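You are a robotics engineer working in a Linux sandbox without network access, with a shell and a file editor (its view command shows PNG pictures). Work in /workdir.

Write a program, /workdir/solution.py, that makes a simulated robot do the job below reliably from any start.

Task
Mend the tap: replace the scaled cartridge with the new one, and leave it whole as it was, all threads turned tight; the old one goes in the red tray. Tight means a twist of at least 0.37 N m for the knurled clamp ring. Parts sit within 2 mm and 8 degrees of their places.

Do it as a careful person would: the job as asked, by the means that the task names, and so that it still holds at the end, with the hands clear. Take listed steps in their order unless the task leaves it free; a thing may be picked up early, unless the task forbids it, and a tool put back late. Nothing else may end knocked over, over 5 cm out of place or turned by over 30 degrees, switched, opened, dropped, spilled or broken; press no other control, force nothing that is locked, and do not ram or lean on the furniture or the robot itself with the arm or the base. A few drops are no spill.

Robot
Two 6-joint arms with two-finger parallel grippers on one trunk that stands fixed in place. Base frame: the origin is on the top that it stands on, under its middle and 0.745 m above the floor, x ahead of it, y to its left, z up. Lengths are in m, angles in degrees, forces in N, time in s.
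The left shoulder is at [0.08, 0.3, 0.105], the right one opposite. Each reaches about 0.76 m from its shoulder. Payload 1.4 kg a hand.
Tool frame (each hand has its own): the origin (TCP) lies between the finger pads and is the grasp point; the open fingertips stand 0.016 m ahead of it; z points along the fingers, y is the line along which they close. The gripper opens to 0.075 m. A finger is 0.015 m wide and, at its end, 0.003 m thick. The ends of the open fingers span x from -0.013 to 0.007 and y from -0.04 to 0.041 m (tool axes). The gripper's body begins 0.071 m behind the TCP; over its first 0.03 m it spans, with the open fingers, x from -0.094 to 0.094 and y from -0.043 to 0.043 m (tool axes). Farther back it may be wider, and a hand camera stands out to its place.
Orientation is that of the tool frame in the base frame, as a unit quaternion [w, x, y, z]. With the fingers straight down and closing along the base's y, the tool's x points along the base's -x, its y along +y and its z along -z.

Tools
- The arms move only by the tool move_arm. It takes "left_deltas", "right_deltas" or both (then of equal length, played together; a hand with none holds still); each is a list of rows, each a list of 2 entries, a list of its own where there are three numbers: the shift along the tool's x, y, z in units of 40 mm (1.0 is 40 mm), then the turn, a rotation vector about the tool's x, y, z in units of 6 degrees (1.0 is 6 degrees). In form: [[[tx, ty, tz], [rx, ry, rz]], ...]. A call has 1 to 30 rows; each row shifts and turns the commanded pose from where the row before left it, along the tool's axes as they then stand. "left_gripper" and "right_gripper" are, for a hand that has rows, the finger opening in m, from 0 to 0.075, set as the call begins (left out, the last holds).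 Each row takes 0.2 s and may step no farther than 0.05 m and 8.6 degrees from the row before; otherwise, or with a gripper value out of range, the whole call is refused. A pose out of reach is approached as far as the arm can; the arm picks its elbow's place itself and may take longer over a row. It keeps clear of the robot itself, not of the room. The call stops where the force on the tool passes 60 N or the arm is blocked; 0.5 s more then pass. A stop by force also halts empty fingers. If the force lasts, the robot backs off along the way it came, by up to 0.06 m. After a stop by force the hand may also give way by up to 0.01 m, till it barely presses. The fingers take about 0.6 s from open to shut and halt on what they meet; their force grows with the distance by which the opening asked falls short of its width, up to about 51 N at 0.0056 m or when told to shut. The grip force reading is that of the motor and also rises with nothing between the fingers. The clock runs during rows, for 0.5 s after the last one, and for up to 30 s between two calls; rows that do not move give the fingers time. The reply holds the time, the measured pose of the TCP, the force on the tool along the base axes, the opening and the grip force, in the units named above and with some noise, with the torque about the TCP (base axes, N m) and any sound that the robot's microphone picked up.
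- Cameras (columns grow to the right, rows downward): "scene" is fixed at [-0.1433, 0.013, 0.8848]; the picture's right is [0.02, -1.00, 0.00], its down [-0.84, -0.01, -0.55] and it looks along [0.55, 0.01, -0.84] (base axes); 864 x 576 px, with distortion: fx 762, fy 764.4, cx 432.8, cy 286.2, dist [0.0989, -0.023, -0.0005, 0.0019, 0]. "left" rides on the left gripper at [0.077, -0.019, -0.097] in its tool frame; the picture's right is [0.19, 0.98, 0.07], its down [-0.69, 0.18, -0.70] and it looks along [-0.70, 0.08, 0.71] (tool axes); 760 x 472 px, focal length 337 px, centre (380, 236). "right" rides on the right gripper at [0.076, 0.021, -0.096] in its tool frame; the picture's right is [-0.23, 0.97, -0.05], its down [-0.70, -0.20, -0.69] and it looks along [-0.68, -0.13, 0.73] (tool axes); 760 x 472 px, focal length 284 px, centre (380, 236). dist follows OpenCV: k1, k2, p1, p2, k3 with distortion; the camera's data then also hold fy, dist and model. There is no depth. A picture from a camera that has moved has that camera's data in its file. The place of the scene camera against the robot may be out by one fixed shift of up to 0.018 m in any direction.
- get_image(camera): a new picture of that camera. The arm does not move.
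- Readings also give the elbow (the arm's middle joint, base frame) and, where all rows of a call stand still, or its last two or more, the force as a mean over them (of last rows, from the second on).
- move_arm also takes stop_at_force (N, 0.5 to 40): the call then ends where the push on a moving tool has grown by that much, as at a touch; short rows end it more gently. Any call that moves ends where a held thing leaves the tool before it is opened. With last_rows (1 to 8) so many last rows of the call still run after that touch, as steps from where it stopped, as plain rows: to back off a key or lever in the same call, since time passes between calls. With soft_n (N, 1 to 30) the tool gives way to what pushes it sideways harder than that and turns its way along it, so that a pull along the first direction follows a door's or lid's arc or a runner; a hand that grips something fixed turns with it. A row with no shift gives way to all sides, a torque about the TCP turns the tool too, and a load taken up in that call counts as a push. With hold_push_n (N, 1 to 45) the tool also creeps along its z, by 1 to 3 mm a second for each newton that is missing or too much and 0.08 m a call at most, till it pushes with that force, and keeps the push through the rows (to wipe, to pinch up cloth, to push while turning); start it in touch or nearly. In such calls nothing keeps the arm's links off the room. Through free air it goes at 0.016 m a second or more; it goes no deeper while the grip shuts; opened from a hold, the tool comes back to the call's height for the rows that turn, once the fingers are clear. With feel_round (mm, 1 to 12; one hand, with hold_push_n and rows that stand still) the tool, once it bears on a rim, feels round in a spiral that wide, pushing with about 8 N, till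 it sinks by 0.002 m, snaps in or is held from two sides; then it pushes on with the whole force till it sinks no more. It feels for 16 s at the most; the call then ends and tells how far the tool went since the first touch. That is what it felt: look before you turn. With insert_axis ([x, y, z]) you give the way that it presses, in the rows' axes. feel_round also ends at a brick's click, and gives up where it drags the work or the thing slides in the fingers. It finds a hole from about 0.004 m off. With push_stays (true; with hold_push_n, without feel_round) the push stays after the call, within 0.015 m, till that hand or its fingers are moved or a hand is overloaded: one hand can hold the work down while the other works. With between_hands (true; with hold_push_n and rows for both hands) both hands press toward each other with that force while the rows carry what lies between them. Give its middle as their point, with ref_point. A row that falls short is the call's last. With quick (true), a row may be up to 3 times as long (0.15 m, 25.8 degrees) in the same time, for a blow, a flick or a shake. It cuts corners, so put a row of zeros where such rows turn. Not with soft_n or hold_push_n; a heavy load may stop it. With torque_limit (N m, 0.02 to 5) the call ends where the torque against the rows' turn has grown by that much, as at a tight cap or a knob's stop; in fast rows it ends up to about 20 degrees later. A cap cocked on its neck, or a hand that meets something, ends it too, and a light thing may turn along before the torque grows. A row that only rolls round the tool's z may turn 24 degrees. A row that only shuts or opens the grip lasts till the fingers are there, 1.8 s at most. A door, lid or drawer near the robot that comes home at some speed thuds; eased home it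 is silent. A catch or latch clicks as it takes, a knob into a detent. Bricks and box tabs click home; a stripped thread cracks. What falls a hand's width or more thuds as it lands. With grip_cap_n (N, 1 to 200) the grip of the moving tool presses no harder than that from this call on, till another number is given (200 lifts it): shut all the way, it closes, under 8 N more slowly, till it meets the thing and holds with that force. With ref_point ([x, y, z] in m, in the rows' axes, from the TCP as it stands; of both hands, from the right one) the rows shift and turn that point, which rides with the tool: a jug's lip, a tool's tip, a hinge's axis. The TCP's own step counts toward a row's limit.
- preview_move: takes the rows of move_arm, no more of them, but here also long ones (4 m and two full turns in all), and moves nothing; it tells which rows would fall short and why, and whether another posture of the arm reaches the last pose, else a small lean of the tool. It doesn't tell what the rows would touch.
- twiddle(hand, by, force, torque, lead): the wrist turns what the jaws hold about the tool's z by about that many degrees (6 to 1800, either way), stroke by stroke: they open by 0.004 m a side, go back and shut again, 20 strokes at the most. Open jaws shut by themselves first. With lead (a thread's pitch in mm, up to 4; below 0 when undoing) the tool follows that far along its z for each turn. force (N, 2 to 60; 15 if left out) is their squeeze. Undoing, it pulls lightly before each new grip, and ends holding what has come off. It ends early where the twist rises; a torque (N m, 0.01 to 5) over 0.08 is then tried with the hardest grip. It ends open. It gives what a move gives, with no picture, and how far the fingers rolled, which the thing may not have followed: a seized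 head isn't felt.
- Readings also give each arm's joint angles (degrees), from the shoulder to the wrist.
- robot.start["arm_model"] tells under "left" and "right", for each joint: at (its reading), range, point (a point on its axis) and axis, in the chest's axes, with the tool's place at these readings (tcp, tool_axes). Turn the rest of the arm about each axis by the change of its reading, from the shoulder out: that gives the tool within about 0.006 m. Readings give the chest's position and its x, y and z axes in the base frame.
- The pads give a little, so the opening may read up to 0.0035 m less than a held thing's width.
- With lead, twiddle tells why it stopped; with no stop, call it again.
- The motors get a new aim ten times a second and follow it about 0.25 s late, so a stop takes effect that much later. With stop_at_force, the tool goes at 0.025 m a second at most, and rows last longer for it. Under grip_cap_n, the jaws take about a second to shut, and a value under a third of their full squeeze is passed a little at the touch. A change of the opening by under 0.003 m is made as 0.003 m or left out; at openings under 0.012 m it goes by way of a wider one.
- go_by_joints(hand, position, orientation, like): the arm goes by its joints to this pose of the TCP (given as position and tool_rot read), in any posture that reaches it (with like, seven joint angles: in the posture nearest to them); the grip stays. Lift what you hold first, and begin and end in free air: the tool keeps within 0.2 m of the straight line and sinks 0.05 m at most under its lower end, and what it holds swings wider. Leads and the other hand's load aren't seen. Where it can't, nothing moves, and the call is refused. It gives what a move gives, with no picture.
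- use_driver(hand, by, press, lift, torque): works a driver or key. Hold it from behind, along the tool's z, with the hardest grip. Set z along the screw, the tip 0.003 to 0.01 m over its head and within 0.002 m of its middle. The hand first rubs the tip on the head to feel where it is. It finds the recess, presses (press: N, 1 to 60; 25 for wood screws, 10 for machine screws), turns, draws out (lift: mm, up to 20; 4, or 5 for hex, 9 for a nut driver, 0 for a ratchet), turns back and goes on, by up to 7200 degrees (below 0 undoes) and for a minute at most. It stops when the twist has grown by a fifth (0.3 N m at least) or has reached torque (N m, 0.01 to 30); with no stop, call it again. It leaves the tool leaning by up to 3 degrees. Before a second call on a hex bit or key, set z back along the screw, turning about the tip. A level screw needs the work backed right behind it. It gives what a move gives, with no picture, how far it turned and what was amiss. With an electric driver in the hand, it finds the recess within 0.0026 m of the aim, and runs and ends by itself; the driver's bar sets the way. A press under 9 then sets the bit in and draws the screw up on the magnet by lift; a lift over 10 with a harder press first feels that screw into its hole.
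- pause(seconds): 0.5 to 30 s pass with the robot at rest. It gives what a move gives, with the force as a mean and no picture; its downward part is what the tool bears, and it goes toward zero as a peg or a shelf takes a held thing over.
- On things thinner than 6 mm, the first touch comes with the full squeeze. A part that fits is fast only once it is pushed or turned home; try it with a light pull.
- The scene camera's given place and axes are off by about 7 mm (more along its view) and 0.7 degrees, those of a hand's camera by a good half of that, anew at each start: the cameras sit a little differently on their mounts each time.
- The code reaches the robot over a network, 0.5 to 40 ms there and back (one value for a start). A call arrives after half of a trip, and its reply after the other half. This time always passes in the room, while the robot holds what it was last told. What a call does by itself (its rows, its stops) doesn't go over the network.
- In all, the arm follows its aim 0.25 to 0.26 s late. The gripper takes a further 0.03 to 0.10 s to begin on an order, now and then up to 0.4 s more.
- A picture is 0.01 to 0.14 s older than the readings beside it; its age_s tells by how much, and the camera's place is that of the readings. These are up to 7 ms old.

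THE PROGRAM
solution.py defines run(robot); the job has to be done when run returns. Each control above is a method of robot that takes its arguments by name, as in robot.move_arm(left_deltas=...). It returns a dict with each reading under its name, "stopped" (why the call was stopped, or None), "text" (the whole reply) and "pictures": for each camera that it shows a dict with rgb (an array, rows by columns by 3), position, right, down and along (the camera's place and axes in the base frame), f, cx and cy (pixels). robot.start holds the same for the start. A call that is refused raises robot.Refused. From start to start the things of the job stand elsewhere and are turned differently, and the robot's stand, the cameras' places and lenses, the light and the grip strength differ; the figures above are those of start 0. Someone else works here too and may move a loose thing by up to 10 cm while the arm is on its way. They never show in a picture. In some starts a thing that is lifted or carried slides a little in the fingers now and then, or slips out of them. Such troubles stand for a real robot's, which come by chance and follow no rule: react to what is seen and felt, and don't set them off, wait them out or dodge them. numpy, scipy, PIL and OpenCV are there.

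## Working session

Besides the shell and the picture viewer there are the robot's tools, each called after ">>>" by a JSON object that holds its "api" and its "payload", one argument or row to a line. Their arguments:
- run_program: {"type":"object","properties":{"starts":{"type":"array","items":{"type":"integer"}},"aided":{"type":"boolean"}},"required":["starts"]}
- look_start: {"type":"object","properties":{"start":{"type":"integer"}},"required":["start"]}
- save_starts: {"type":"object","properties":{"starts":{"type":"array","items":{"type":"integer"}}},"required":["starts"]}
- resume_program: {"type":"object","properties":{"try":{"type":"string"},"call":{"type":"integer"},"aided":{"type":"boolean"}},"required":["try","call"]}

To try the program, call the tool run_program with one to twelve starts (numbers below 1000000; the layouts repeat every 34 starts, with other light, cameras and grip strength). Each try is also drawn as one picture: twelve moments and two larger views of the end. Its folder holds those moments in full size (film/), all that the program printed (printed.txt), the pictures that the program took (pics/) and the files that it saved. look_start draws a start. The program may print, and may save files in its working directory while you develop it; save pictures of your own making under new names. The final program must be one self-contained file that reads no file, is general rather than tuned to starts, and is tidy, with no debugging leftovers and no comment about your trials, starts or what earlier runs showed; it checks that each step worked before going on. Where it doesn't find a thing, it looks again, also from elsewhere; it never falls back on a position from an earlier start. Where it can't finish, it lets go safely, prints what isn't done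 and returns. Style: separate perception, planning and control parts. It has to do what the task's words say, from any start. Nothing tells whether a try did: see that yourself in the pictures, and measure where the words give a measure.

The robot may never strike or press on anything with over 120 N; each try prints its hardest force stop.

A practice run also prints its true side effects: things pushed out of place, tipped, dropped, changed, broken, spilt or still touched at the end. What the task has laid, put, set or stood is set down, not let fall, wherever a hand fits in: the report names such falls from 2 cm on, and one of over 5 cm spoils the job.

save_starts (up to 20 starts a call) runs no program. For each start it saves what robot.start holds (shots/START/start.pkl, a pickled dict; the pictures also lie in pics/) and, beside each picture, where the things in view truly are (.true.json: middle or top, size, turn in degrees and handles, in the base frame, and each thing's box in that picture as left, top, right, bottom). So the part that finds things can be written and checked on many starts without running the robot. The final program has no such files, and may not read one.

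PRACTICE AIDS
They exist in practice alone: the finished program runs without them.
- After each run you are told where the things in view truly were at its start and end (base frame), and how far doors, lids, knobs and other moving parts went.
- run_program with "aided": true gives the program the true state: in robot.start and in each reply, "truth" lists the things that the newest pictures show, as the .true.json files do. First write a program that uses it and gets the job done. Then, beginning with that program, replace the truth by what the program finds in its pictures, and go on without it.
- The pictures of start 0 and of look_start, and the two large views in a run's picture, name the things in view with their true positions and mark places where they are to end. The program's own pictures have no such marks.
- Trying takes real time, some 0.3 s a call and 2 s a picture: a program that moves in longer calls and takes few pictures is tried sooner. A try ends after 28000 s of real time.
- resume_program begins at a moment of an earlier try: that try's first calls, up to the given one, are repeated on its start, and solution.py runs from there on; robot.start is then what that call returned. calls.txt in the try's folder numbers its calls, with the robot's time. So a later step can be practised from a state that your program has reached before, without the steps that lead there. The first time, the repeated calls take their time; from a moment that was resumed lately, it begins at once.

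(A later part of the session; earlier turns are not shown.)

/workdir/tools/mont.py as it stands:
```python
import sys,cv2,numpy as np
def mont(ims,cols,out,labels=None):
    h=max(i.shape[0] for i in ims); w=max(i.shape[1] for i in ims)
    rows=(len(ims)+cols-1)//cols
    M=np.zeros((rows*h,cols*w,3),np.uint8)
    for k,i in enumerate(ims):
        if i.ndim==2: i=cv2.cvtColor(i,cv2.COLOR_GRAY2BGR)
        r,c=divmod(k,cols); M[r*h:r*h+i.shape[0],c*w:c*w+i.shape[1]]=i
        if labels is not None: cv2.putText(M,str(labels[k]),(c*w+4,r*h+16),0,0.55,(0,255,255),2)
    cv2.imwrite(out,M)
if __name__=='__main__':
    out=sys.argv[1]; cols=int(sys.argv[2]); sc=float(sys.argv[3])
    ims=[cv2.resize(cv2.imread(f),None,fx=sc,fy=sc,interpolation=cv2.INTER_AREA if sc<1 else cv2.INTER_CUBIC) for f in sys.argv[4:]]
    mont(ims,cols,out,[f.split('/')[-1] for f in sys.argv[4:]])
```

>>> {"api": "run_program", "payload": {
  "starts": [40,41,42,43,44,45,46,47],
  "aided": true
}}

```text
start 40: the program ran to its end; ended at 668 s after 451 calls; force stops 0; side effects: none; picture: runs/031_start40/film.png
truly, at the start (base frame, m): spare basin mixer middle [0.179, 0.116, 0.057], turned -76.0 degrees; new cartridge middle [0.247, 0.303, 0.035], turned 134.0 degrees; dome cover middle [0.21, 0.124, 0.117], turned -76.0 degrees; mixer lever middle [0.178, 0.116, 0.154], turned -76.0 degrees; lever plug middle [0.21, 0.124, 0.163], turned -76.0 degrees; red tray top [0.296, -0.058, 0.001], turned -101.0 degrees; grey spares tray middle [0.31, 0.339, 0.003], turned -88.0 degrees; mixer leaflet middle [0.556, 0.257, 0.129], turned -94.0 degrees; orange t-shirt middle [0.522, -0.073, 0.018], its own corners (two of the hem, then the upper outer ends) [[0.573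, -0.051, 0.0], [0.518, -0.079, -0.002], [0.491, -0.011, -0.002], [0.563, -0.189, -0.002]], the middle of its top edge [0.476, -0.107, -0.002], 22% lying open; red tray middle [0.296, -0.058, 0.011], turned -101.0 degrees
truly, at the end (base frame, m): spare basin mixer middle [0.178, 0.119, 0.057], turned -75.0 degrees; dome cover middle [0.209, 0.127, 0.117], turned -77.0 degrees; mixer lever middle [0.177, 0.118, 0.154], turned -74.0 degrees; lever plug middle [0.209, 0.127, 0.163], turned -74.0 degrees; scaled cartridge middle [0.292, -0.072, 0.035], turned -61.0 degrees; red tray top [0.296, -0.058, 0.001], turned -101.0 degrees; grey spares tray middle [0.31, 0.339, 0.003], turned -88.0 degrees; mixer leaflet middle [0.556, 0.257, 0.129], turned -94.0 degrees; red tray middle [0.296, -0.058, 0.011], turned -101.0 degrees; orange t-shirt middle [0.522, -0.073, 0.018], its own corners (two of the hem, then the upper outer ends) [[0.573, -0.051, 0.0], [0.518, -0.079, -0.002], [0.491, -0.011, -0.002], [0.563, -0.189, -0.002]], the middle of its top edge [0.476, -0.107, -0.002], 22% lying open
Trouble: the old cartridge slipped out of the fingers
Trouble: test drop
Trouble: the clamp ring slipped out of the fingers
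The tap is mended.

start 41: the program ran to its end; ended at 720 s after 466 calls; force stops 0; side effects: none; picture: runs/031_start41/film.png
truly, at the start (base frame, m): spare basin mixer middle [0.332, 0.11, 0.051], turned -99.0 degrees; new cartridge middle [0.264, 0.315, 0.029], turned 122.0 degrees; dome cover middle [0.364, 0.105, 0.112], turned -99.0 degrees; mixer lever middle [0.331, 0.11, 0.148], turned -99.0 degrees; lever plug middle [0.364, 0.105, 0.158], turned -99.0 degrees; red tray top [0.388, -0.069, -0.005], turned -76.0 degrees; grey spares tray middle [0.351, 0.36, -0.003], turned -92.0 degrees; mixer leaflet middle [0.608, 0.337, 0.124], turned -93.0 degrees; red tray middle [0.388, -0.069, 0.005], turned -76.0 degrees; orange t-shirt middle [0.579, -0.089, 0.013], its own corners (two of the hem, then the upper outer ends) [[0.631, -0.069, -0.006], [0.575, -0.095, -0.007], [0.551, -0.025, -0.008], [0.615, -0.207, -0.007]], the middle of its top edge [0.531, -0.121, -0.007], 22% lying open
truly, at the end (base frame, m): spare basin mixer middle [0.332, 0.11, 0.051], turned -99.0 degrees; dome cover middle [0.364, 0.105, 0.112], turned -98.0 degrees; mixer lever middle [0.331, 0.11, 0.148], turned -99.0 degrees; lever plug middle [0.364, 0.105, 0.158], turned -99.0 degrees; scaled cartridge middle [0.371, -0.094, 0.029], turned -141.0 degrees; red tray top [0.388, -0.069, -0.005], turned -76.0 degrees; grey spares tray middle [0.351, 0.36, -0.003], turned -92.0 degrees; mixer leaflet middle [0.608, 0.337, 0.124], turned -93.0 degrees; red tray middle [0.388, -0.069, 0.005], turned -76.0 degrees
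Trouble: test drop
Trouble: the lever slipped out of the fingers
Trouble: the clamp ring slipped out of the fingers
Trouble: the clamp ring is not where it was
The tap is mended.

start 42: the program ran to its end; ended at 352 s after 188 calls; force stops 0; side effects: mt worn was dropped, not set down; picture: runs/031_start42/film.png
truly, at the start (base frame, m): spare basin mixer middle [0.371, 0.102, 0.052], turned -68.0 degrees; new cartridge middle [0.234, 0.296, 0.03], turned -72.0 degrees; dome cover middle [0.4, 0.114, 0.113], turned -68.0 degrees; mixer lever middle [0.369, 0.101, 0.149], turned -68.0 degrees; lever plug middle [0.4, 0.114, 0.159], turned -68.0 degrees; scaled cartridge middle [0.399, 0.113, 0.112], turned -68.0 degrees; red tray top [0.37, -0.106, -0.004], turned -138.0 degrees; grey spares tray middle [0.329, 0.328, -0.002], turned -90.0 degrees; mixer leaflet middle [0.593, 0.217, 0.125], turned -85.0 degrees; red tray middle [0.37, -0.106, 0.006], turned -138.0 degrees; orange t-shirt middle [0.599, -0.097, 0.014], its own corners (two of the hem, then the upper outer ends) [[0.647, -0.07, -0.005], [0.595, -0.103, -0.006], [0.561, -0.038, -0.007], [0.652, -0.208, -0.006]], the middle of its top edge [0.556, -0.136, -0.006], 22% lying open
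truly, at the end (base frame, m): spare basin mixer middle [0.371, 0.102, 0.052], turned -68.0 degrees; new cartridge middle [0.234, 0.296, 0.03], turned -72.0 degrees; knurled clamp ring middle [0.295, 0.377, 0.004], turned -4.0 degrees; dome cover middle [0.2, 0.183, 0.009], turned 118.0 degrees; mixer lever middle [0.333, 0.272, 0.013], turned -42.0 degrees; lever plug middle [0.355, 0.297, 0.023], turned -42.0 degrees; scaled cartridge middle [0.499, -0.015, 0.011], turned -170.0 degrees; grey spares tray middle [0.33, 0.328, -0.002], turned -90.0 degrees; red tray middle [0.37, -0.106, 0.006], turned -138.0 degrees; mixer leaflet middle [0.594, 0.218, 0.125], turned -84.0 degrees
Trouble: the dome slipped out of the fingers
Trouble: the old cartridge slipped out of the fingers
Trouble: no reachable pose to grip the old cartridge
Trouble: no reachable pose to grip the old cartridge
Trouble: no reachable pose to grip the old cartridge
Trouble: no reachable pose to grip the old cartridge
Trouble: no reachable pose to grip the old cartridge
Trouble: no reachable pose to grip the old cartridge
Trouble: no reachable pose to grip the old cartridge
Stopped: no reachable pose to grip the old cartridge
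Not done: move the old cartridge to the red tray; fit the new cartridge; screw the clamp ring tight; put on the dome; put on the lever

start 43: the program ran to its end; ended at 809 s after 529 calls; force stops 0; side effects: none; picture: runs/031_start43/film.png
truly, at the start (base frame, m): spare basin mixer middle [0.287, 0.059, 0.059], turned -88.0 degrees; new cartridge middle [0.224, 0.291, 0.037], turned 72.0 degrees; dome cover middle [0.319, 0.06, 0.119], turned -88.0 degrees; mixer lever middle [0.286, 0.059, 0.156], turned -88.0 degrees; lever plug middle [0.319, 0.06, 0.165], turned -88.0 degrees; red tray top [0.272, -0.092, 0.003], turned -104.0 degrees; grey spares tray middle [0.308, 0.311, 0.005], turned -102.0 degrees; mixer leaflet middle [0.542, 0.193, 0.131], turned -98.0 degrees; orange t-shirt middle [0.489, -0.15, 0.02], its own corners (two of the hem, then the upper outer ends) [[0.541, -0.133, 0.002], [0.484, -0.156, 0.0], [0.463, -0.085, 0.0], [0.519, -0.27, 0.0]], the middle of its top edge [0.44, -0.18, 0.0], 22% lying open; red tray middle [0.272, -0.092, 0.013], turned -104.0 degrees
truly, at the end (base frame, m): spare basin mixer middle [0.287, 0.059, 0.059], turned -88.0 degrees; dome cover middle [0.319, 0.06, 0.119], turned 62.0 degrees; mixer lever middle [0.286, 0.059, 0.156], turned -88.0 degrees; lever plug middle [0.319, 0.06, 0.165], turned -88.0 degrees; scaled cartridge middle [0.256, -0.098, 0.037], turned -61.0 degrees; red tray top [0.272, -0.092, 0.003], turned -104.0 degrees; grey spares tray middle [0.308, 0.311, 0.005], turned -102.0 degrees; mixer leaflet middle [0.542, 0.193, 0.131], turned -98.0 degrees; orange t-shirt middle [0.489, -0.15, 0.02], its own corners (two of the hem, then the upper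 outer ends) [[0.541, -0.133, 0.002], [0.484, -0.156, 0.0], [0.463, -0.085, 0.0], [0.519, -0.27, 0.0]], the middle of its top edge [0.44, -0.18, 0.0], 22% lying open; red tray middle [0.272, -0.092, 0.013], turned -104.0 degrees
Trouble: the dome slipped out of the fingers
Trouble: the dome slipped out of the fingers
Trouble: the dome slipped out of the fingers
The tap is mended.

start 44: the program ran to its end; ended at 402 s after 229 calls; force stops 0; side effects: none; picture: runs/031_start44/film.png
truly, at the start (base frame, m): spare basin mixer middle [0.236, 0.049, 0.051], turned -91.0 degrees; new cartridge middle [0.251, 0.216, 0.029], turned -26.0 degrees; dome cover middle [0.268, 0.048, 0.112], turned -91.0 degrees; mixer lever middle [0.235, 0.049, 0.148], turned -91.0 degrees; lever plug middle [0.268, 0.048, 0.158], turned -91.0 degrees; red tray top [0.321, -0.14, -0.005], turned -76.0 degrees; mixer leaflet middle [0.557, 0.28, 0.124], turned -90.0 degrees; grey spares tray middle [0.301, 0.268, -0.003], turned -86.0 degrees; red tray middle [0.321, -0.14, 0.005], turned -76.0 degrees; orange t-shirt middle [0.558, -0.159, 0.013], its own corners (two of the hem, then the upper outer ends) [[0.608, -0.135, -0.006], [0.554, -0.165, -0.007], [0.525, -0.097, -0.008], [0.604, -0.273, -0.007]], the middle of its top edge [0.513, -0.194, -0.007], 22% lying open
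truly, at the end (base frame, m): spare basin mixer middle [0.236, 0.051, 0.051], turned -91.0 degrees; new cartridge middle [0.364, 0.214, 0.014], turned -53.0 degrees; knurled clamp ring middle [0.265, 0.314, 0.003], turned 33.0 degrees; dome cover middle [0.391, 0.108, 0.008], turned -56.0 degrees; mixer lever middle [0.346, 0.269, 0.012], turned -25.0 degrees; lever plug middle [0.359, 0.299, 0.022], turned -25.0 degrees; scaled cartridge middle [0.31, -0.151, 0.029], turned -61.0 degrees; red tray top [0.321, -0.14, -0.005], turned -76.0 degrees; grey spares tray middle [0.301, 0.268, -0.003], turned -86.0 degrees; mixer leaflet middle [0.557, 0.28, 0.124], turned -90.0 degrees; red tray middle [0.321, -0.14, 0.005], turned -76.0 degrees; orange t-shirt middle [0.558, -0.159, 0.013], its own corners (two of the hem, then the upper outer ends) [[0.608, -0.135, -0.006], [0.554, -0.165, -0.007], [0.525, -0.097, -0.008], [0.604, -0.273, -0.007]], the middle of its top edge [0.513, -0.194, -0.007], 22% lying open
Trouble: the dome slipped out of the fingers
Trouble: the new cartridge slipped out of the fingers
Trouble: no reachable pose to grip the new cartridge
Trouble: no reachable pose to grip the new cartridge
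Trouble: no reachable pose to grip the new cartridge
Trouble: no reachable pose to grip the new cartridge
Trouble: no reachable pose to grip the new cartridge
Trouble: no reachable pose to grip the new cartridge
Trouble: no reachable pose to grip the new cartridge
Stopped: no reachable pose to grip the new cartridge
Not done: fit the new cartridge; screw the clamp ring tight; put on the dome; put on the lever

start 45: the program ran to its end; ended at 1373 s after 500 calls; force stops 0; side effects: none; picture: runs/031_start45/film.png
truly, at the start (base frame, m): spare basin mixer middle [0.19, 0.005, 0.055], turned -95.0 degrees; new cartridge middle [0.219, 0.167, 0.033], turned -89.0 degrees; dome cover middle [0.222, 0.002, 0.116], turned -95.0 degrees; mixer lever middle [0.188, 0.005, 0.152], turned -95.0 degrees; lever plug middle [0.222, 0.002, 0.162], turned -95.0 degrees; red tray top [0.301, -0.161, -0.001], turned -65.0 degrees; mixer leaflet middle [0.533, 0.196, 0.128], turned -86.0 degrees; grey spares tray middle [0.284, 0.206, 0.001], turned -90.0 degrees; red tray middle [0.301, -0.161, 0.009], turned -65.0 degrees; orange t-shirt middle [0.524, -0.168, 0.017], its own corners (two of the hem, then the upper outer ends) [[0.573, -0.143, -0.002], [0.52, -0.174, -0.003], [0.488, -0.108, -0.004], [0.572, -0.281, -0.003]], the middle of its top edge [0.48, -0.205, -0.003], 22% lying open
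truly, at the end (base frame, m): spare basin mixer middle [0.19, 0.009, 0.055], turned -94.0 degrees; new cartridge middle [0.221, 0.007, 0.115], turned -93.0 degrees; knurled clamp ring middle [0.222, 0.007, 0.113], turned 55.0 degrees; dome cover middle [0.222, 0.007, 0.116], turned -94.0 degrees; mixer lever middle [0.181, 0.07, 0.037], turned 86.0 degrees; scaled cartridge middle [0.288, -0.156, 0.033], turned -17.0 degrees; red tray top [0.301, -0.161, -0.001], turned -65.0 degrees; grey spares tray middle [0.285, 0.211, 0.001], turned -91.0 degrees; red tray middle [0.301, -0.161, 0.009], turned -65.0 degrees; mixer leaflet middle [0.533, 0.196, 0.128], turned -86.0 degrees; orange t-shirt middle [0.524, -0.168, 0.017], its own corners (two of the hem, then the upper outer ends) [[0.573, -0.143, -0.002], [0.52, -0.174, -0.003], [0.488, -0.108, -0.004], [0.572, -0.281, -0.003]], the middle of its top edge [0.48, -0.205, -0.003], 22% lying open
Trouble: the lever slipped out of the fingers
Trouble: the lever cannot be found
Trouble: the lever cannot be found
Trouble: the lever cannot be found
Trouble: the old cartridge slipped out of the fingers
Trouble: no reachable pose to grip the lever
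Trouble: no reachable pose to grip the lever
Trouble: no reachable pose to grip the lever
Trouble: no reachable pose to grip the lever
Trouble: no reachable pose to grip the lever
Trouble: no reachable pose to grip the lever
Trouble: no reachable pose to grip the lever
Trouble: no reachable pose to grip the lever
Stopped: no reachable pose to grip the lever
Not done: put on the lever

start 46: the program ran to its end; ended at 757 s after 492 calls; force stops 0; side effects: none; picture: runs/031_start46/film.png
truly, at the start (base frame, m): spare basin mixer middle [0.276, 0.122, 0.058], turned -62.0 degrees; new cartridge middle [0.29, 0.304, 0.036], turned -89.0 degrees; dome cover middle [0.305, 0.137, 0.119], turned -62.0 degrees; mixer lever middle [0.275, 0.122, 0.155], turned -62.0 degrees; lever plug middle [0.305, 0.137, 0.165], turned -62.0 degrees; red tray top [0.344, -0.085, 0.002], turned -88.0 degrees; grey spares tray middle [0.359, 0.335, 0.004], turned -101.0 degrees; mixer leaflet middle [0.597, 0.242, 0.131], turned -96.0 degrees; red tray middle [0.344, -0.085, 0.012], turned -88.0 degrees; orange t-shirt middle [0.566, -0.106, 0.02], its own corners (two of the hem, then the upper outer ends) [[0.618, -0.088, 0.001], [0.561, -0.111, 0.0], [0.54, -0.041, -0.001], [0.598, -0.224, 0.0]], the middle of its top edge [0.517, -0.136, 0.0], 22% lying open
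truly, at the end (base frame, m): spare basin mixer middle [0.275, 0.12, 0.058], turned -58.0 degrees; dome cover middle [0.302, 0.137, 0.119], turned -59.0 degrees; mixer lever middle [0.274, 0.119, 0.155], turned -57.0 degrees; lever plug middle [0.302, 0.137, 0.165], turned -57.0 degrees; scaled cartridge middle [0.345, -0.086, 0.036], turned -89.0 degrees; red tray top [0.344, -0.085, 0.002], turned -88.0 degrees; grey spares tray middle [0.358, 0.335, 0.004], turned -101.0 degrees; mixer leaflet middle [0.597, 0.242, 0.131], turned -96.0 degrees; red tray middle [0.344, -0.085, 0.012], turned -88.0 degrees; orange t-shirt middle [0.566, -0.106, 0.02], its own corners (two of the hem, then the upper outer ends) [[0.618, -0.088, 0.001], [0.561, -0.111, 0.0], [0.54, -0.041, -0.001], [0.598, -0.224, 0.0]], the middle of its top edge [0.517, -0.136, 0.0], 22% lying open
Trouble: the clamp ring slipped out of the fingers
Trouble: the clamp ring slipped out of the fingers
Trouble: the old cartridge slipped out of the fingers
The tap is mended.

start 47: the program ran to its end; ended at 322 s after 219 calls; force stops 0; side effects: none; picture: runs/031_start47/film.png
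truly, at the start (base frame, m): spare basin mixer middle [0.281, 0.102, 0.057], turned -94.0 degrees; new cartridge middle [0.263, 0.301, 0.035], turned -44.0 degrees; dome cover middle [0.313, 0.099, 0.118], turned -94.0 degrees; mixer lever middle [0.28, 0.102, 0.154], turned -94.0 degrees; lever plug middle [0.313, 0.099, 0.164], turned -94.0 degrees; grey spares tray middle [0.316, 0.326, 0.003], turned -101.0 degrees; mixer leaflet middle [0.608, 0.271, 0.13], turned -84.0 degrees; red tray middle [0.367, -0.102, 0.011], turned -79.0 degrees; orange t-shirt middle [0.603, -0.081, 0.019], its own corners (two of the hem, then the upper outer ends) [[0.651, -0.054, 0.0], [0.6, -0.088, -0.001], [0.565, -0.023, -0.002], [0.657, -0.192, -0.001]], the middle of its top edge [0.561, -0.121, -0.001], 22% lying open
truly, at the end (base frame, m): spare basin mixer middle [0.281, 0.102, 0.057], turned -94.0 degrees; new cartridge middle [0.312, 0.099, 0.118], turned -94.0 degrees; knurled clamp ring middle [0.143, 0.035, 0.005], turned 120.0 degrees; dome cover middle [0.325, 0.373, 0.018], turned 1.0 degrees; mixer lever middle [0.354, 0.272, 0.018], turned -38.0 degrees; lever plug middle [0.375, 0.298, 0.028], turned -38.0 degrees; scaled cartridge middle [0.366, -0.105, 0.035], turned -137.0 degrees; red tray top [0.368, -0.107, 0.001], turned -76.0 degrees; grey spares tray middle [0.316, 0.326, 0.003], turned -101.0 degrees; red tray middle [0.368, -0.107, 0.011], turned -76.0 degrees; mixer leaflet middle [0.608, 0.271, 0.13], turned -84.0 degrees; orange t-shirt middle [0.603, -0.081, 0.019], its own corners (two of the hem, then the upper outer ends) [[0.651, -0.054, 0.0], [0.6, -0.088, -0.001], [0.565, -0.023, -0.002], [0.657, -0.192, -0.001]], the middle of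 its top edge [0.561, -0.121, -0.001], 22% lying open
Trouble: the clamp ring slipped out of the fingers
Trouble: no reachable pose to hold the tap
Trouble: no reachable pose to hold the tap
Trouble: no reachable pose to hold the tap
Trouble: no reachable pose to hold the tap
Trouble: no reachable pose to hold the tap
Trouble: no reachable pose to hold the tap
Trouble: no reachable pose to hold the tap
Trouble: no reachable pose to hold the tap
Stopped: no reachable pose to hold the tap
Not done: screw the clamp ring tight; put on the dome; put on the lever
```

```bash
cd /workdir; cat src/h_plan.py
```

```text
# ======================================================================================
# Planning: where to grip, to look and to put things down, and how to get there
# ======================================================================================

def raised(T, height):
    return shift(z=height) @ T


def drawn(T, height, back=0.0):
    """A tool pose drawn out of a grip: upward in the plane of the fingers, and back toward the camera's side."""
    T = np.array(T)
    upward = unit(UP - T[..., :3, 1] * T[..., 2, 1:2])
    T[..., :3, 3] += upward * height + np.cross(upward, T[..., :3, 1]) * back
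    return T


def lookout(grip):
    """From where the hand's camera sees what is to be gripped: above it, and the farther back the more it leans."""
    return drawn(grip, 45 * MM, np.clip(-66 * grip[..., 2, :1], 0, 25) * MM)


def grid(half, step):
    """Points on a level square around the origin."""
    marks = np.arange(-round(half / step), round(half / step) + 1) * step
    return np.array([(x, y, 0) for x in marks for y in marks], float)


def shortfall(value, wanted):
    """A cost that is one where the value is zero, and zero where it is as great as wanted."""
    return np.maximum(1 - value / wanted, 0) ** 2


class Unreachable(Trouble):
    """The arm cannot take a pose that is needed."""


def cheapest(options, costs, purpose):
    best = int(np.argmin(costs))
    if not np.isfinite(costs[best]):
        raise Unreachable("no reachable pose to " + purpose)
    return options[best]


class Planner:
    LEAN = 22 * DEG  # the usual lean of the tool, at which the wedge of a finger points straight down
    UPRIGHT = 14 * DEG  # the greatest tilt at which a part is still taken by its proper grip
    TURNED = 2.0  # what it costs to put a round part back turned otherwise than it was

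    def __init__(self, world):
        self.world = world

    def gap(self, points, ignore=()):
        """How far points are from the things that no hand holds."""
        gaps = np.min([MAST.distance(points), *(FOOTPLATE.distance(points - h.chain.foot) for h in self.world.hands)], 0)
        for thing in self.world.things:
            if self.world.known(thing) and thing not in ignore and thing.parent not in self.world.hands:
                for solid in thing.model.bulk:
                    gaps = np.minimum(gaps, solid.distance(apply(inverse(thing.place @ solid.frame), points)))
        return gaps

    def clearance(self, hand, joints, opening=None, ignore=(), travelling=False):
        """How near an arm comes to anything in each posture. In travel its load and fingertips count in full."""
        held = self.world.held_by(hand)
        load = apply(held.pose, held.model.hull) if held and travelling else np.zeros((0, 3))
        middles, radii = hand.balls(joints, opening, load=load)
        trunk, wrist = len(hand.bulk.trunk), hand.bulk.first_of_hand - 2

        def between(first, first_radii, second, second_radii):
            return (length(first[:, :, None] - second[:, None]) - first_radii[:, None] - second_radii).min((1, 2))

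        other_middles, other_radii = next(other for other in self.world.hands if other is not hand).balls()
        as_read = hand.balls(joints - hand.offsets, opening, load=load)[0]
        above = middles[..., 2] - radii - self.world.table.position[2] - Tray.FLOOR
        return np.min([(self.gap(middles[:, trunk:], ignore) - radii[trunk:]).min(1),
                       above[:, trunk:][:, travelling | (radii[trunk:] > 5 * MM)].min(1),
                       between(middles[:, trunk:], radii[trunk:], other_middles[None], other_radii) - 12 * MM,
                       2 * (between(as_read[:, :trunk], radii[:trunk], as_read[:, wrist:], radii[wrist:]) - 11 * MM)], 0)

    def is_hemmed_in(self, hand):
        return self.clearance(hand, hand.joints[None], travelling=True)[0] < 15 * MM

    def cost(self, hand, targets, opening=None, ignore=()):
        """How awkward each tool pose is; infinite where it cannot be taken."""
        joints, short = hand.readings_for(targets)
        margin = np.minimum(hand.chain.margin(joints), (joints[:, 2] - hand.chain.low[2]) / 3 - 3 * DEG)
        costs = np.full(len(joints), np.inf)
        fine = np.flatnonzero((short < 0.3 * MM) & (margin > 2 * DEG))
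        if len(fine):
            clearance = self.clearance(hand, joints[fine], opening, ignore)
            costs[fine] = (2 * shortfall(margin[fine], 10 * DEG) + 0.2 * joints[fine, 5] ** 2
                           + sum(3 * shortfall(length(joints[fine] - bad), 50 * DEG) for bad in hand.troubled)
                           + np.where(clearance > 2 * MM, 4 * shortfall(clearance, 25 * MM), np.inf))
        return costs.reshape(np.shape(targets)[:-2])

    def route(self, hand, target, opening=None):
        """Joint readings along a clear way to a tool pose."""
        (goal,), (short,) = hand.readings_for(target)
        if short > 1 * MM or hand.chain.margin(goal) < 0:
            raise Unreachable("a pose is out of reach")

        def detour(joints, height, inward):
            T = hand.chain.forward(joints)
            away = (T[:3, 3] - hand.chain.foot) * [1, 1, 0]
            T = pose(UP * height + unit(away) * np.clip(0.27 - length(away), -inward, inward)) @ T
            return hand.chain.solve(T, joints, 2 * DEG, 0.03)[0][0] if height or inward else joints

        def rated(corners):
            way = np.vstack([np.linspace(a, b, int(np.abs(b - a).max() / (4 * DEG)) + 2)
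                             for a, b in zip(corners, corners[1:])])
            gone = np.r_[0, np.cumsum(np.abs(np.diff(way, axis=0)) @ [0.3, 0.2, 0.2, 0.1, 0.1, 0.08])]
            clearance = self.clearance(hand, way, opening, travelling=True)
            wanted = np.min([clearance[0] + 0.15 * gone, clearance[-1] + 0.15 * (gone[-1] - gone), 0 * gone + 0.028], 0)
            return np.max(wanted - clearance), gone[-1], way

        heights = (0, 0.04, 0.09, 0.15)
        ways = [rated([hand.joints, goal])]
        for first, last, inward in sorted(itertools.product(heights, heights, (0, 0.1)), key=sum)[1:]:
            if ways[-1][0] < 4 * MM:
                break
            ways.append(rated([hand.joints, detour(hand.joints, first, inward), detour(goal, last, inward), goal]))
        return min(ways, key=lambda way: max(way[0], 4 * MM) + 0.01 * way[1])[2]

    def rest(self, hand, outward=20 * DEG):
        """A raised pose, turned away from the other arm."""
        direction = outward * np.sign(hand.chain.foot[1])
        return pose(hand.chain.foot) @ turn(z=direction) @ shift(0.25, 0, 0.2) @ leaning(0, self.LEAN)

    def viewpoint(self, hand, point, distance, leans=(0, 12, 24), ignore=(), rate=lambda rays: 0.0):
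        """A tool pose whose camera sees a point past the fingertips. rate gives a cost for each line of sight."""
        ray = np.array([-np.sin(22 * DEG), 0, np.cos(22 * DEG)])
        choices = np.array(list(itertools.product(range(0, 360, 15), leans, (1, 0.8, 1.4)))) * [DEG, DEG, 1]
        options = np.array([pose(point) @ leaning(angle, lean) @ pose(-hand.camera.pose[:3, 3] - share * distance * ray)
                            for angle, lean, share in choices])
        rays = options[:, :3, :3] @ ray
        sights = point - rays[:, None] * np.linspace(0.03, distance, 10)[:, None]
        blocked = np.clip(1 - self.gap(sights, ignore).min(1) / 0.02, 0, 2)
        costs = self.cost(hand, options, OPEN) + 3 * blocked + rate(rays) + 20 * (choices[:, 2] - 1) ** 2
        return cheapest(options, costs + 15 * shortfall(options[:, 2, 3], 0.09), "look from")

    def close_up(self, hand, thing, earlier):
        """A viewpoint near a thing, unlike the earlier lines of sight. A round part shows best along its axis."""
        def rate(rays):
            return (sum(6 * np.exp(-6 * length(rays - ray) ** 2) for ray in earlier)
                    + (not thing.model.period) * 8 * shortfall(np.abs(rays @ thing.place[:3, 2]), 0.8))

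        return self.viewpoint(hand, thing.middle, 0.14 + 2.5 * thing.model.size, (0, 12, 24, 36),
                              self.world.members(thing), rate)

    def hold(self, hand):
        """Where the shut fingers press on the tap's plate, rolled so that the hand stays low."""
        tap = self.world.tap
        outward = bearing(tap.position - hand.chain.foot)
        other = bearing(tap.position - self.world.left.chain.foot)
        choices = np.array(list(itertools.product(range(-40, 41, 10), (46, 52), (90, -90)))) * DEG
        options = [pose(tap.position + UP * PLATE_TOP) @ turn(z=outward + aside) @ shift(-41 * MM) @ leaning(0, lean)
                   @ turn(z=roll) @ inverse(FINGERTIP) for aside, lean, roll in choices]
        costs = self.cost(hand, [T @ shift(z=-25 * MM) for T in options], 0.0)
        costs += self.cost(hand, options, 0.0, self.world.members(tap)) + 2 * np.cos(outward + choices[:, 0] - other)
        return cheapest(options, costs + 3 * choices[:, 0] ** 2 - 4 * choices[:, 1] - 0.3 * choices[:, 2], "hold the tap")

    def on_tap(self):
        return [thing for thing in self.world.things if self.world.tap in (thing, thing.parent)]

    def cost_on_tap(self, part, grips):
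        """What it costs the left hand to slide a part on or off the tap with each of the grips."""
        seated = self.world.tap.place @ shift(z=part.model.seat) @ np.array(grips)
        costs = sum(self.cost(self.world.left, shift(z=height) @ seated, part.model.width + 0.02, self.on_tap())
                    for height in (0, part.model.lift + 15 * MM))
        return np.where((seated[..., 2, 0] < -0.15) & (seated[..., 2, 2] < -0.7), costs, np.inf)

    def cost_to_pick(self, hand, part, grips, width=None):
        targets = part.place @ np.array(grips)
        ignore = self.on_tap() if part.parent is self.world.tap else [part]
        return (self.cost(hand, targets, min((width or part.model.width) + 0.02, OPEN), ignore)
                + 0.5 * self.cost(hand, lookout(targets), OPEN, ignore))

    def grips(self, part):
        """The grips of a part by lean and direction, as they are taken and as they end up, and a cost for each."""
        model, leans = part.model, np.array([-26, -14, -2, 6, 14, 22, 30, 39]) * DEG
        taken, final = (np.array([[model.grip(direction, lean) for direction in directions] for lean in leans])
                        for directions in (model.directions, model.squared(model.directions)))
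        askew = np.abs(model.directions - model.squared(model.directions))
        return taken, final, 6 * (leans[:, None] - self.LEAN) ** 2 + askew * (200 if part.seated else 12)

    def can_pick(self, hand, part):
        """Whether a part stands so that the hand can take it by its proper grip."""
        return tilt(part.place) < self.UPRIGHT and np.isfinite(self.cost_to_pick(hand, part, self.grips(part)[0])).any()

    def makeshift(self, hand, part):
        """A grip for a part that lies anyhow, with which it can best be turned upright: its cost, pose and width."""
        options, level = [(np.inf, None, None)], np.array([np.sin(6 * DEG), 0, np.cos(6 * DEG)])
        for (grips, width), depth in itertools.product(part.model.makeshift, np.array([8, 5, 2, 0]) * MM):
            tools = part.place @ grips @ shift(z=depth)
            corners = np.array([(x, y, 14, 1 / MM) for x in (-4, 7) for y in np.array([-1, 1]) * (width / MM / 2 + 13)])
            above = (tools @ corners.T * MM)[:, 2].min(1) - self.world.floor(part.middle)
            grips = (grips @ shift(z=depth))[(tools[:, 2, 2] < -0.7) & (tools[:, 2, 0] < 0.55) & (above > 3.5 * MM)]
            if len(grips):
                askew, tilted = (part.place @ grips)[:, 2, 1], np.arccos(np.clip(-grips[:, 2, :3] @ level, -1, 1))
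                costs = (self.cost_to_pick(hand, part, grips, width) + 12 * askew ** 2 - 200 * depth
                         + 9 * np.maximum(tilted - 32 * DEG, 0))
                options.append((costs.min(), grips[costs.argmin()], width))
        return min(options, key=lambda option: option[0])

    def grip_anyhow(self, hand, part):
        """Like the next two, this gives the tool's pose in the part's frame, and the width if the grip is makeshift."""
        cost, grip, width = self.makeshift(hand, part)
        return cheapest([(grip, width)], [cost], "grip the " + part.name)

    def grip_to_remove(self, hand, part):
        grips, _, costs = self.grips(part)
        costs = costs + self.cost_to_pick(hand, part, grips)
        if part.parent is self.world.tap:
            costs += self.cost_on_tap(part, grips)
        return cheapest(grips.reshape(-1, 4, 4), costs.ravel(), "grip the " + part.name), None

    def grip_to_fit(self, hand, part):
        """A grip for a standing part, if possible one with which it can go on the tap."""
        grips, final, costs = self.grips(part)
        later = self.cost_on_tap(part, final)
        if not part.model.period:
            later = np.minimum(later, later.min(1, keepdims=True) + self.TURNED)
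        costs = costs + np.minimum(later, 10) + self.cost_to_pick(hand, part, grips)
        return cheapest(grips.reshape(-1, 4, 4), costs.ravel(), "grip the " + part.name), None

    def fitting_turn(self, part):
        """By how much a held part is best turned against the tap, or None if it cannot go on as it is held."""
        angles = np.zeros(1) if part.model.period else part.model.directions
        costs = self.cost_on_tap(part, [turn(z=angle) @ inverse(part.pose) for angle in angles])
        costs += self.TURNED * (angles != 0)
        fits = np.isfinite(costs.min()) and part.parent is self.world.left and not part.makeshift
        return angles[np.argmin(costs)] if fits else None

    def stroke(self, longest=170 * DEG):
        """The lean, and the lowest and highest direction, between which the left hand can turn the ring."""
        ring, hand, step = self.world.ring, self.world.left, 5 * DEG
        ahead = bearing(-apply(inverse(self.world.tap.place), hand.chain.foot))
        angles = ahead + np.arange(-19, 20) * step
        options = []
        for lean in (16 * DEG, self.LEAN, 28 * DEG):
            grips = np.array([ring.model.grip(angle, lean) for angle in angles])
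            costs = self.cost(hand, self.world.tap.place @ shift(z=ring.model.seat + 10 * MM) @ grips, OPEN,
                              self.on_tap())
            for first, last in itertools.combinations(range(len(angles)), 2):
                if 5 <= last - first <= round(longest / step):
                    options.append((costs[first:last + 1].max() - 0.12 * (last - first) + abs(lean - 18 * DEG),
                                    lean, angles[first], angles[last]))
        return cheapest(options, [option[0] for option in options], "turn the ring")[1:]

    def crowding(self, part, points, rim=0.0):
        """What it costs that sets of a part's points come near other things, or near the wall of a tray."""
        room = self.gap(points, [part]).min(1) - rim
        elbow_room = self.gap(points, [part, self.world.grey_tray, self.world.red_tray]).min(1) - rim
        return np.where(room > 7 * MM, 2 * shortfall(room, 25 * MM) + 4 * shortfall(elbow_room, 70 * MM), np.inf)

    def attitudes(self, part):
        """How a held part may be put down, best first: upright, so that it rights itself, or on its side."""
        axis = np.array(part.model.roll_axis or part.pose[1, :3] * [1, 1, 0], float)
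        axis = unit(axis) * (1 if np.cross(UP, part.pose[2, :3]) @ axis > 0 else -1)
        angles = [*np.arange(0, part.model.righting + DEG, 10 * DEG), *np.arange(90, 126, 7) * DEG]
        return [turn(*axis * angle) for angle in angles[:None if part.makeshift else 1]]

    def spots(self, hand, part, positions, position_costs):
        """Poses of a held part at the given positions, and what each costs."""
        positions, hull, grip = np.c_[positions[:, :2], self.world.floor(positions)], part.model.hull, inverse(part.pose)
        position_costs = position_costs + self.crowding(part, positions[:, None] + [UP * 5 * MM, UP * 60 * MM],
                                                        length(hull[hull[:, 2] < 5 * MM, :2]).max())
        chosen, result = np.argsort(position_costs)[:80:3 if part.makeshift else 1], []
        for attitude in self.attitudes(part):
            lift = raised(attitude, -part.model.lowest(attitude))
            places = np.array([pose(position) @ turn(z=angle) @ lift
                               for position in positions[chosen] for angle in np.arange(18) * 20 * DEG])
            costs = (np.repeat(position_costs[chosen], 18) + 5 * tilt(attitude)
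                     + self.cost(hand, places @ grip, min(part.width + 0.025, OPEN), [part]))
            best = np.argsort(costs)[:300]
            places, costs = places[best], costs[best]
            costs += self.crowding(part, np.array([apply(T, hull) for T in places]))
            costs += 0.3 * sum(self.cost(hand, above, OPEN, [part])
                               for above in (raised(places @ grip, 45 * MM), lookout(places @ grip)))
            result.append((places, costs))
        return map(np.concatenate, zip(*result))

    def tray_spot(self, hand, part, holding_joints):
        """Where in the red tray to stand a held part, clear of the arm that holds the tap; None if out of reach."""
        tray, (middles, radii) = self.world.red_tray, self.world.right.balls(holding_joints, 0.0)
        positions = apply(tray.place, grid(33 * MM, 11 * MM))
        room = (length(positions[:, None] + UP * part.model.tips - middles) - radii).min(1)
        places, costs = self.spots(hand, part, positions, 10 * length(positions - tray.position) + 9 * shortfall(room, 0.06))
        return places[np.argmin(costs)] if np.isfinite(costs.min()) else None

    def parking(self, hand, part, taker):
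        """Where to stand a held part until a hand takes it again: between the things, where there is surely table."""
        world, tray, foot = self.world, self.world.grey_tray, taker.chain.foot
        corners = np.vstack([apply(tray.place, grid(1, 1) * [*tray.model.half, 0]),
                             apply(world.tap.place, grid(55 * MM, 55 * MM)), world.left.chain.foot, np.zeros(3)])
        sides, positions = ConvexHull(corners[:, :2]).equations, apply(tray.place, grid(0.48, 16 * MM))
        positions = positions[(positions[:, :2] @ sides[:, :2].T + sides[:, 2]).max(1) < 0]
        costs = sum(7 * np.log(length((positions - user.chain.foot)[:, :2]) / 0.29) ** 2 for user in (hand, taker))
        places, costs = self.spots(hand, part, positions, costs + (world.inside(tray, positions) < 0))
        as_on_tap = heading(world.tap.place) - bearing(world.tap.position - foot) + bearing(places[:, :3, 3] - foot)
        costs -= (1.5 if part.model.period else 0.5) * np.cos(bearing(places[:, :3, 0]) - as_on_tap)
        return cheapest(places, costs, "put the " + part.name + " down")
```

```bash
cd /workdir && for s in 40 41 42 43 44 45 46 47; do echo == $s; grep '!!' runs/031_start$s/say.txt | sed -E 's/ +/ /g' | cut -c1-130 | uniq -f2 | head -12; done; cat tools/dev.py
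```

```text
== 40
 139 218 !! TEST DROP old cartridge ['take_off', 'pull_off']
 143 222 !! TROUBLE Dropped the old cartridge slipped out of the fingers
 263 382 !! TEST DROP clamp ring ['put_on', 'line_up']
 267 386 !! TROUBLE Stopped test drop
 275 396 !! TEST DROP clamp ring ['put_on', 'line_up']
 279 400 !! TROUBLE Dropped the clamp ring slipped out of the fingers
 336 539 . move l 22 {'torque_limit': 0.2} [208.8 131.2 127.5] w49.3 g17 F [0 -1 -1] Tz-0.15 !! stopped in row 10 (left hand): the
== 41
 34 53 !! TEST DROP lever ['park', 'set_down']
 38 58 !! TROUBLE Stopped test drop
 40 61 !! TEST DROP lever ['set_down', 'travel']
 44 65 !! TROUBLE Dropped the lever slipped out of the fingers
 125 225 !! TEST DROP clamp ring ['set_down', 'travel']
 129 228 !! TROUBLE Dropped the clamp ring slipped out of the fingers
 237 375 !! TROUBLE Missing the clamp ring is not where it was
 325 546 . move l 22 {'torque_limit': 0.2} [365.0 104.2 123.2] w49.7 g21 F [-1 -0 0] Tz-0.18 !! stopped in row 9 (left hand): the 
== 42
 54 76 !! TEST DROP dome ['set_down', 'travel']
 58 80 !! TROUBLE Dropped the dome slipped out of the fingers
 166 286 !! TEST DROP old cartridge ['take_off', 'pull_off']
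 170 290 !! TROUBLE Dropped the old cartridge slipped out of the fingers
 188 352 !! TROUBLE Unreachable no reachable pose to grip the old cartridge
== 43
 53 75 !! TEST DROP dome ['set_down', 'travel']
 57 79 !! TROUBLE Dropped the dome slipped out of the fingers
 269 422 . move l 22 {'torque_limit': 0.2} [315.5 55.1 131.4] w49.0 g22 F [0 1 0] Tz-0.32 !! stopped in row 10 (left hand): the to
 304 466 !! TEST DROP dome ['set_down', 'travel']
 308 469 !! TROUBLE Dropped the dome slipped out of the fingers
 325 506 !! TEST DROP dome ['set_down', 'travel']
 329 510 !! TROUBLE Dropped the dome slipped out of the fingers
== 44
 53 75 !! TEST DROP dome ['take_off', 'pull_off']
 57 79 !! TROUBLE Dropped the dome slipped out of the fingers
 210 341 !! TEST DROP new cartridge ['line_up', 'travel']
 214 345 !! TROUBLE Dropped the new cartridge slipped out of the fingers
 229 402 !! TROUBLE Unreachable no reachable pose to grip the new cartridge
== 45
 39 78 !! TEST DROP lever ['take_off', 'pull_off']
 43 82 !! TROUBLE Dropped the lever slipped out of the fingers
 85 268 !! TROUBLE Trouble the lever cannot be found
 280 1029 !! TEST DROP old cartridge ['take_off', 'pull_off']
 284 1034 !! TROUBLE Dropped the old cartridge slipped out of the fingers
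 439 1303 . move l 22 {'torque_limit': 0.2} [225.1 8.6 127.5] w49.8 g18 F [-2 -0 0] Tz0.00 !! stopped in row 10 (left hand): the t
 500 1373 !! TROUBLE Unreachable no reachable pose to grip the lever
== 46
 99 162 !! TEST DROP clamp ring ['take_off', 'unscrew_ring']
 103 166 !! TROUBLE Dropped the clamp ring slipped out of the fingers
 124 203 . move l 22 {'torque_limit': 0.3} [304.6 142.3 132.1] w49.0 g60 F [-2 -0 0] Tz0.07 !! stopped in row 3 (left hand): the t
 143 232 !! TEST DROP clamp ring ['set_down', 'travel']
 147 236 !! TROUBLE Dropped the clamp ring slipped out of the fingers
 205 324 !! TEST DROP old cartridge ['take_off', 'pull_off']
 209 328 !! TROUBLE Dropped the old cartridge slipped out of the fingers
 378 626 . move l 22 {'torque_limit': 0.2} [302.0 140.8 128.0] w49.0 g18 F [-0 1 2] Tz-0.31 !! stopped in row 10 (left hand): the 
== 47
 108 178 !! TEST DROP clamp ring ['set_down', 'travel']
 112 182 !! TROUBLE Dropped the clamp ring slipped out of the fingers
 209 305 !! TROUBLE Unreachable no reachable pose to hold the tap
import sys,pickle,glob,json,os,time
sys.path.insert(0,'/workdir/tools')
for _f in sorted(glob.glob('/workdir/src/[a-y]_*.py')): exec(compile(open(_f).read(),_f,'exec'))
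from mont import mont
np.set_printoptions(precision=2,suppress=True,linewidth=170)
def overlay(pic,solids,sc=3,pad=25,roi=None,flip=True,size=None):
    o=Outline(pic,solids)
    if roi is None:
        px=o.pixels if len(o.pixels) else np.array([[0,0],[pic.width,pic.height]])
        x0,y0=np.maximum(px.min(0)-pad,0).astype(int); x1,y1=np.minimum(px.max(0)+pad,[pic.width,pic.height]).astype(int)
    else: x0,y0,x1,y1=roi
    if size: sc=size/max(x1-x0,y1-y0)
    im=cv2.resize(pic.rgb[y0:y1,x0:x1,::-1].astype(np.uint8),None,fx=sc,fy=sc,interpolation=cv2.INTER_CUBIC)
    for p,r in zip(o.pixels,o.rim):
        q=((p-[x0,y0]+0.5)*sc-0.5)*16
        cv2.circle(im,(int(q[0]),int(q[1])),14,(0,255,0) if r else (255,0,255),-1,cv2.LINE_AA,4)
    return np.ascontiguousarray(im[::-1,::-1]) if flip else im
def q2T(p,q): return pose(p,Rotation.from_quat([q[1],q[2],q[3],q[0]]).as_matrix())
def loadlog(run):
    """list of dicts: cam, pic, reading(last)"""
    L=pickle.load(open(sorted(glob.glob(f'/workdir/runs/{run}/log.pkl')+glob.glob(f'/workdir/runs/{run}_*/log.pkl'))[0],'rb')); out=[]; last=None
    for tag,r in L:
        if 'left_position' in r: last=r
        for c,p in r.get('pictures',{}).items():
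            out.append(dict(tag=tag,cam=c,pic=Picture(p),read=last,truth=r.get('truth'),
                tool=q2T(last[c+'_position'],last[c+'_tool_rot']) if c!='scene' else None))
    return out,L
def mm(T):
    s=as_six(T); return np.r_[s[:3]*1000,s[3:]/DEG]
def bundle(items,g0,gs,rounds=((10,6),(6,3),(3,2),(2,),(2,)),verbose=True,minsup=0.0):
    """items: list of (scene(g,l), local spread). g0 dict name->value, gs dict/number sigma (same units)."""
    names=list(g0); g=np.array([g0[n] for n in names],float); gi=g.copy()
    sg=np.array([gs.get(n,gs.get('*')) if isinstance(gs,dict) else gs for n in names],float)
    loc=[None]*len(items); D=lambda v:dict(zip(names,v))
    for reaches in rounds:
        H=np.diag(1/sg**2); b=-(g-gi)/sg**2; sups=[]
        for i,(sc,sp) in enumerate(items):
            f=Fit(lambda l:sc(D(g),l),np.diag(np.square(sp)),reaches,loc[i]); loc[i]=f.numbers; sups.append(f.support)
            if f.support<minsup: continue
            outs=[Outline(p,s) for p,s in sc(D(g),f.numbers)]; J=[]
            n=len(f.numbers)
            for k in range(n+len(g)):
                d=np.zeros(n+len(g)); d[k]=1e-5 if k<n else 0.01
                v=sc(D(g+d[n:]),f.numbers+d[:n])
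                J.append(np.concatenate([o.offsets(x[1]) for o,x in zip(outs,v)])/d[k])
            J=np.array(J).T; J[np.abs(J)>1e5]=0
            r=reaches[-1]
            for o in outs: o.search(r)
            found,score,w=(np.concatenate([getattr(o,a) for o in outs]) for a in ('found','score','weight'))
            s=max(0.45*r,0.6); m=score*np.exp(-0.5*(found/s)**2); sh=m/(m.sum(1,keepdims=True)+0.2); t=w/(5*(0.7*s)**2)
            A=J.T@(J*(t*sh.sum(1))[:,None]); c=J.T@(t*(sh*found).sum(1))
            A[:n,:n]+=f.prior; c[:n]-=f.prior@f.numbers
            K=np.linalg.solve(A[:n,:n],A[:n,n:]).T
            H+=A[n:,n:]-K@A[:n,n:]; b+=c[n:]-K@c[:n]
        g=g+np.linalg.solve(H,b); sd=np.sqrt(np.diag(np.linalg.inv(H)))
    if verbose: print(' '.join(f'{n}={v:.2f}({s:.2f})' for n,v,s in zip(names,g,sd))); print('support',np.array(sups))
    return D(g),loc
def views(run):
    L=pickle.load(open(glob.glob(f'/workdir/runs/{run}*/log.pkl')[0],'rb')); V=[];last=None
    for t,r in L:
        if 'left_position' in r: last=r
        if 'cam_from_tap' in r:
            c,p=list(r['pictures'].items())[0]
            V.append(dict(tag=t,cam=c,pic=Picture(p),T=r['cam_from_tap'],mount=r['mount'],w=last[c+'_gripper_width'],truth=r.get('truth')))
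    return V
def frozen(f,g0):
    """same edge counts whatever g is"""
    ref=f(g0)
    def h(g):
        out=[]
        for s,r in zip(f(g),ref):
            if s is r: out.append(s)
            elif isinstance(s,Lathe): s.counts=r.counts; out.append(s)
            else: out.append(Loft(s.sections/MM,s.frame,s.colour,s.weight,r.counts))
        return out
    return h
def item(v,f,g0,sp=(1.5,0.5),T=None):
    hs=[(s,v['mount']) for s in hand_solids(v['w'])]; f=frozen(f,g0); T=v['T'] if T is None else T
    return (lambda g,l:[(v['pic'],[(s,T@nudge(l)) for s in f(g)]+hs)],[sp[0]*MM]*3+[sp[1]*DEG]*3)

def truth(s):
    T={}
    for c in ('scene','left','right'):
        for t in json.load(open(f'/workdir/shots/{s}/pics/000_{c}.true.json'))['things']:
            if 'centre' in t: T[t['name']]=t
    return T
OFFS={'spare basin mixer':32,'new cartridge':1.7,'scaled cartridge':1.7,'mixer lever':33.4,'mixer leaflet':-22.5}
def true_pose(t): return shift(*t['centre'][:2],t['foot_top_z'][0])@turn(z=t['yaw']*DEG)@shift(y=OFFS.get(t['name'],0)*MM)
def start(s): return pickle.load(open(f'/workdir/shots/{s}/start.pkl','rb'))
exec(open('/workdir/tools/snap.py').read())
def stream(path):
    out=[]
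    with open(path,'rb') as f:
        while True:
            try: out.append(pickle.load(f))
            except (EOFError,pickle.UnpicklingError): return out
class Run:
    def __init__(s,name):
        L=stream(f'/workdir/runs/{name}/looks.pkl'); s.start=L[0]; s.looks={l['call']:l for l in L[1:]}; s.w=World(s.start); s.name=name
    def data(s,call):
        l=s.looks[call]; return dict(l['pic'],rgb=cv2.imdecode(l['pic']['png'],1))
    def view(s,call):
        l=s.looks[call]; restore(s.w,l['state']); return View(s.w,l['cam'],s.data(call))
    def show(s,call,follow=(),size=520,things=None,hand=True,roi=None,raw=False):
        v=s.view(call); w=s.w
        for n in follow: v.follow(getattr(w,n))
        fb=inverse(v.camera.place); th=[getattr(w,n) for n in things] if things else [t for t in w.things if w.known(t)]
        so=[(x,fb@t.place) for t in th for x in t.model.solids]
        if roi is None and things:
            px=Outline(v.picture,so).pixels
            if len(px): c=(px.min(0)+px.max(0))/2; h=(px.max(0)-px.min(0)).max()/2+30; roi=[int(x) for x in (*np.maximum(c-h,0),*np.minimum(c+h,[v.picture.width,v.picture.height]))]
        if hand and v.camera.parent: so+=[(x,fb@v.camera.parent.place) for x in hand_solids(v.camera.parent.opening,1.0)]
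        if roi is None: roi=(0,0,v.picture.width,v.picture.height)
        if raw: so=[(so[0][0],shift(z=-1))]
        return overlay(v.picture,so,roi=roi,size=size,flip=v.camera.parent is not None)
def moves_of(name,skip=('plug',)):
    r=Run(name); last={}
    for c,l in r.looks.items():
        for t in l['truth'] or []:
            if 'centre' in t and not any(k in t['name'] for k in skip):
                p=np.array(t['centre']); n=t['name']
                if n in last and length(p-last[n][1])>0.004 and p[2]<0.06 and last[n][1][2]<0.06 or (n in last and 'leaflet' in n and length(p-last[n][1])>0.004): print(name,last[n][0],'->',c,n,np.round((p-last[n][1])*1000))
                last[n]=(c,p)
def sends_of(n):
    f=open('/workdir/runs/%s/moves.pkl'%n,'rb'); out=[]
    while 1:
        try: out.append(pickle.load(f))
        except EOFError: return out
```

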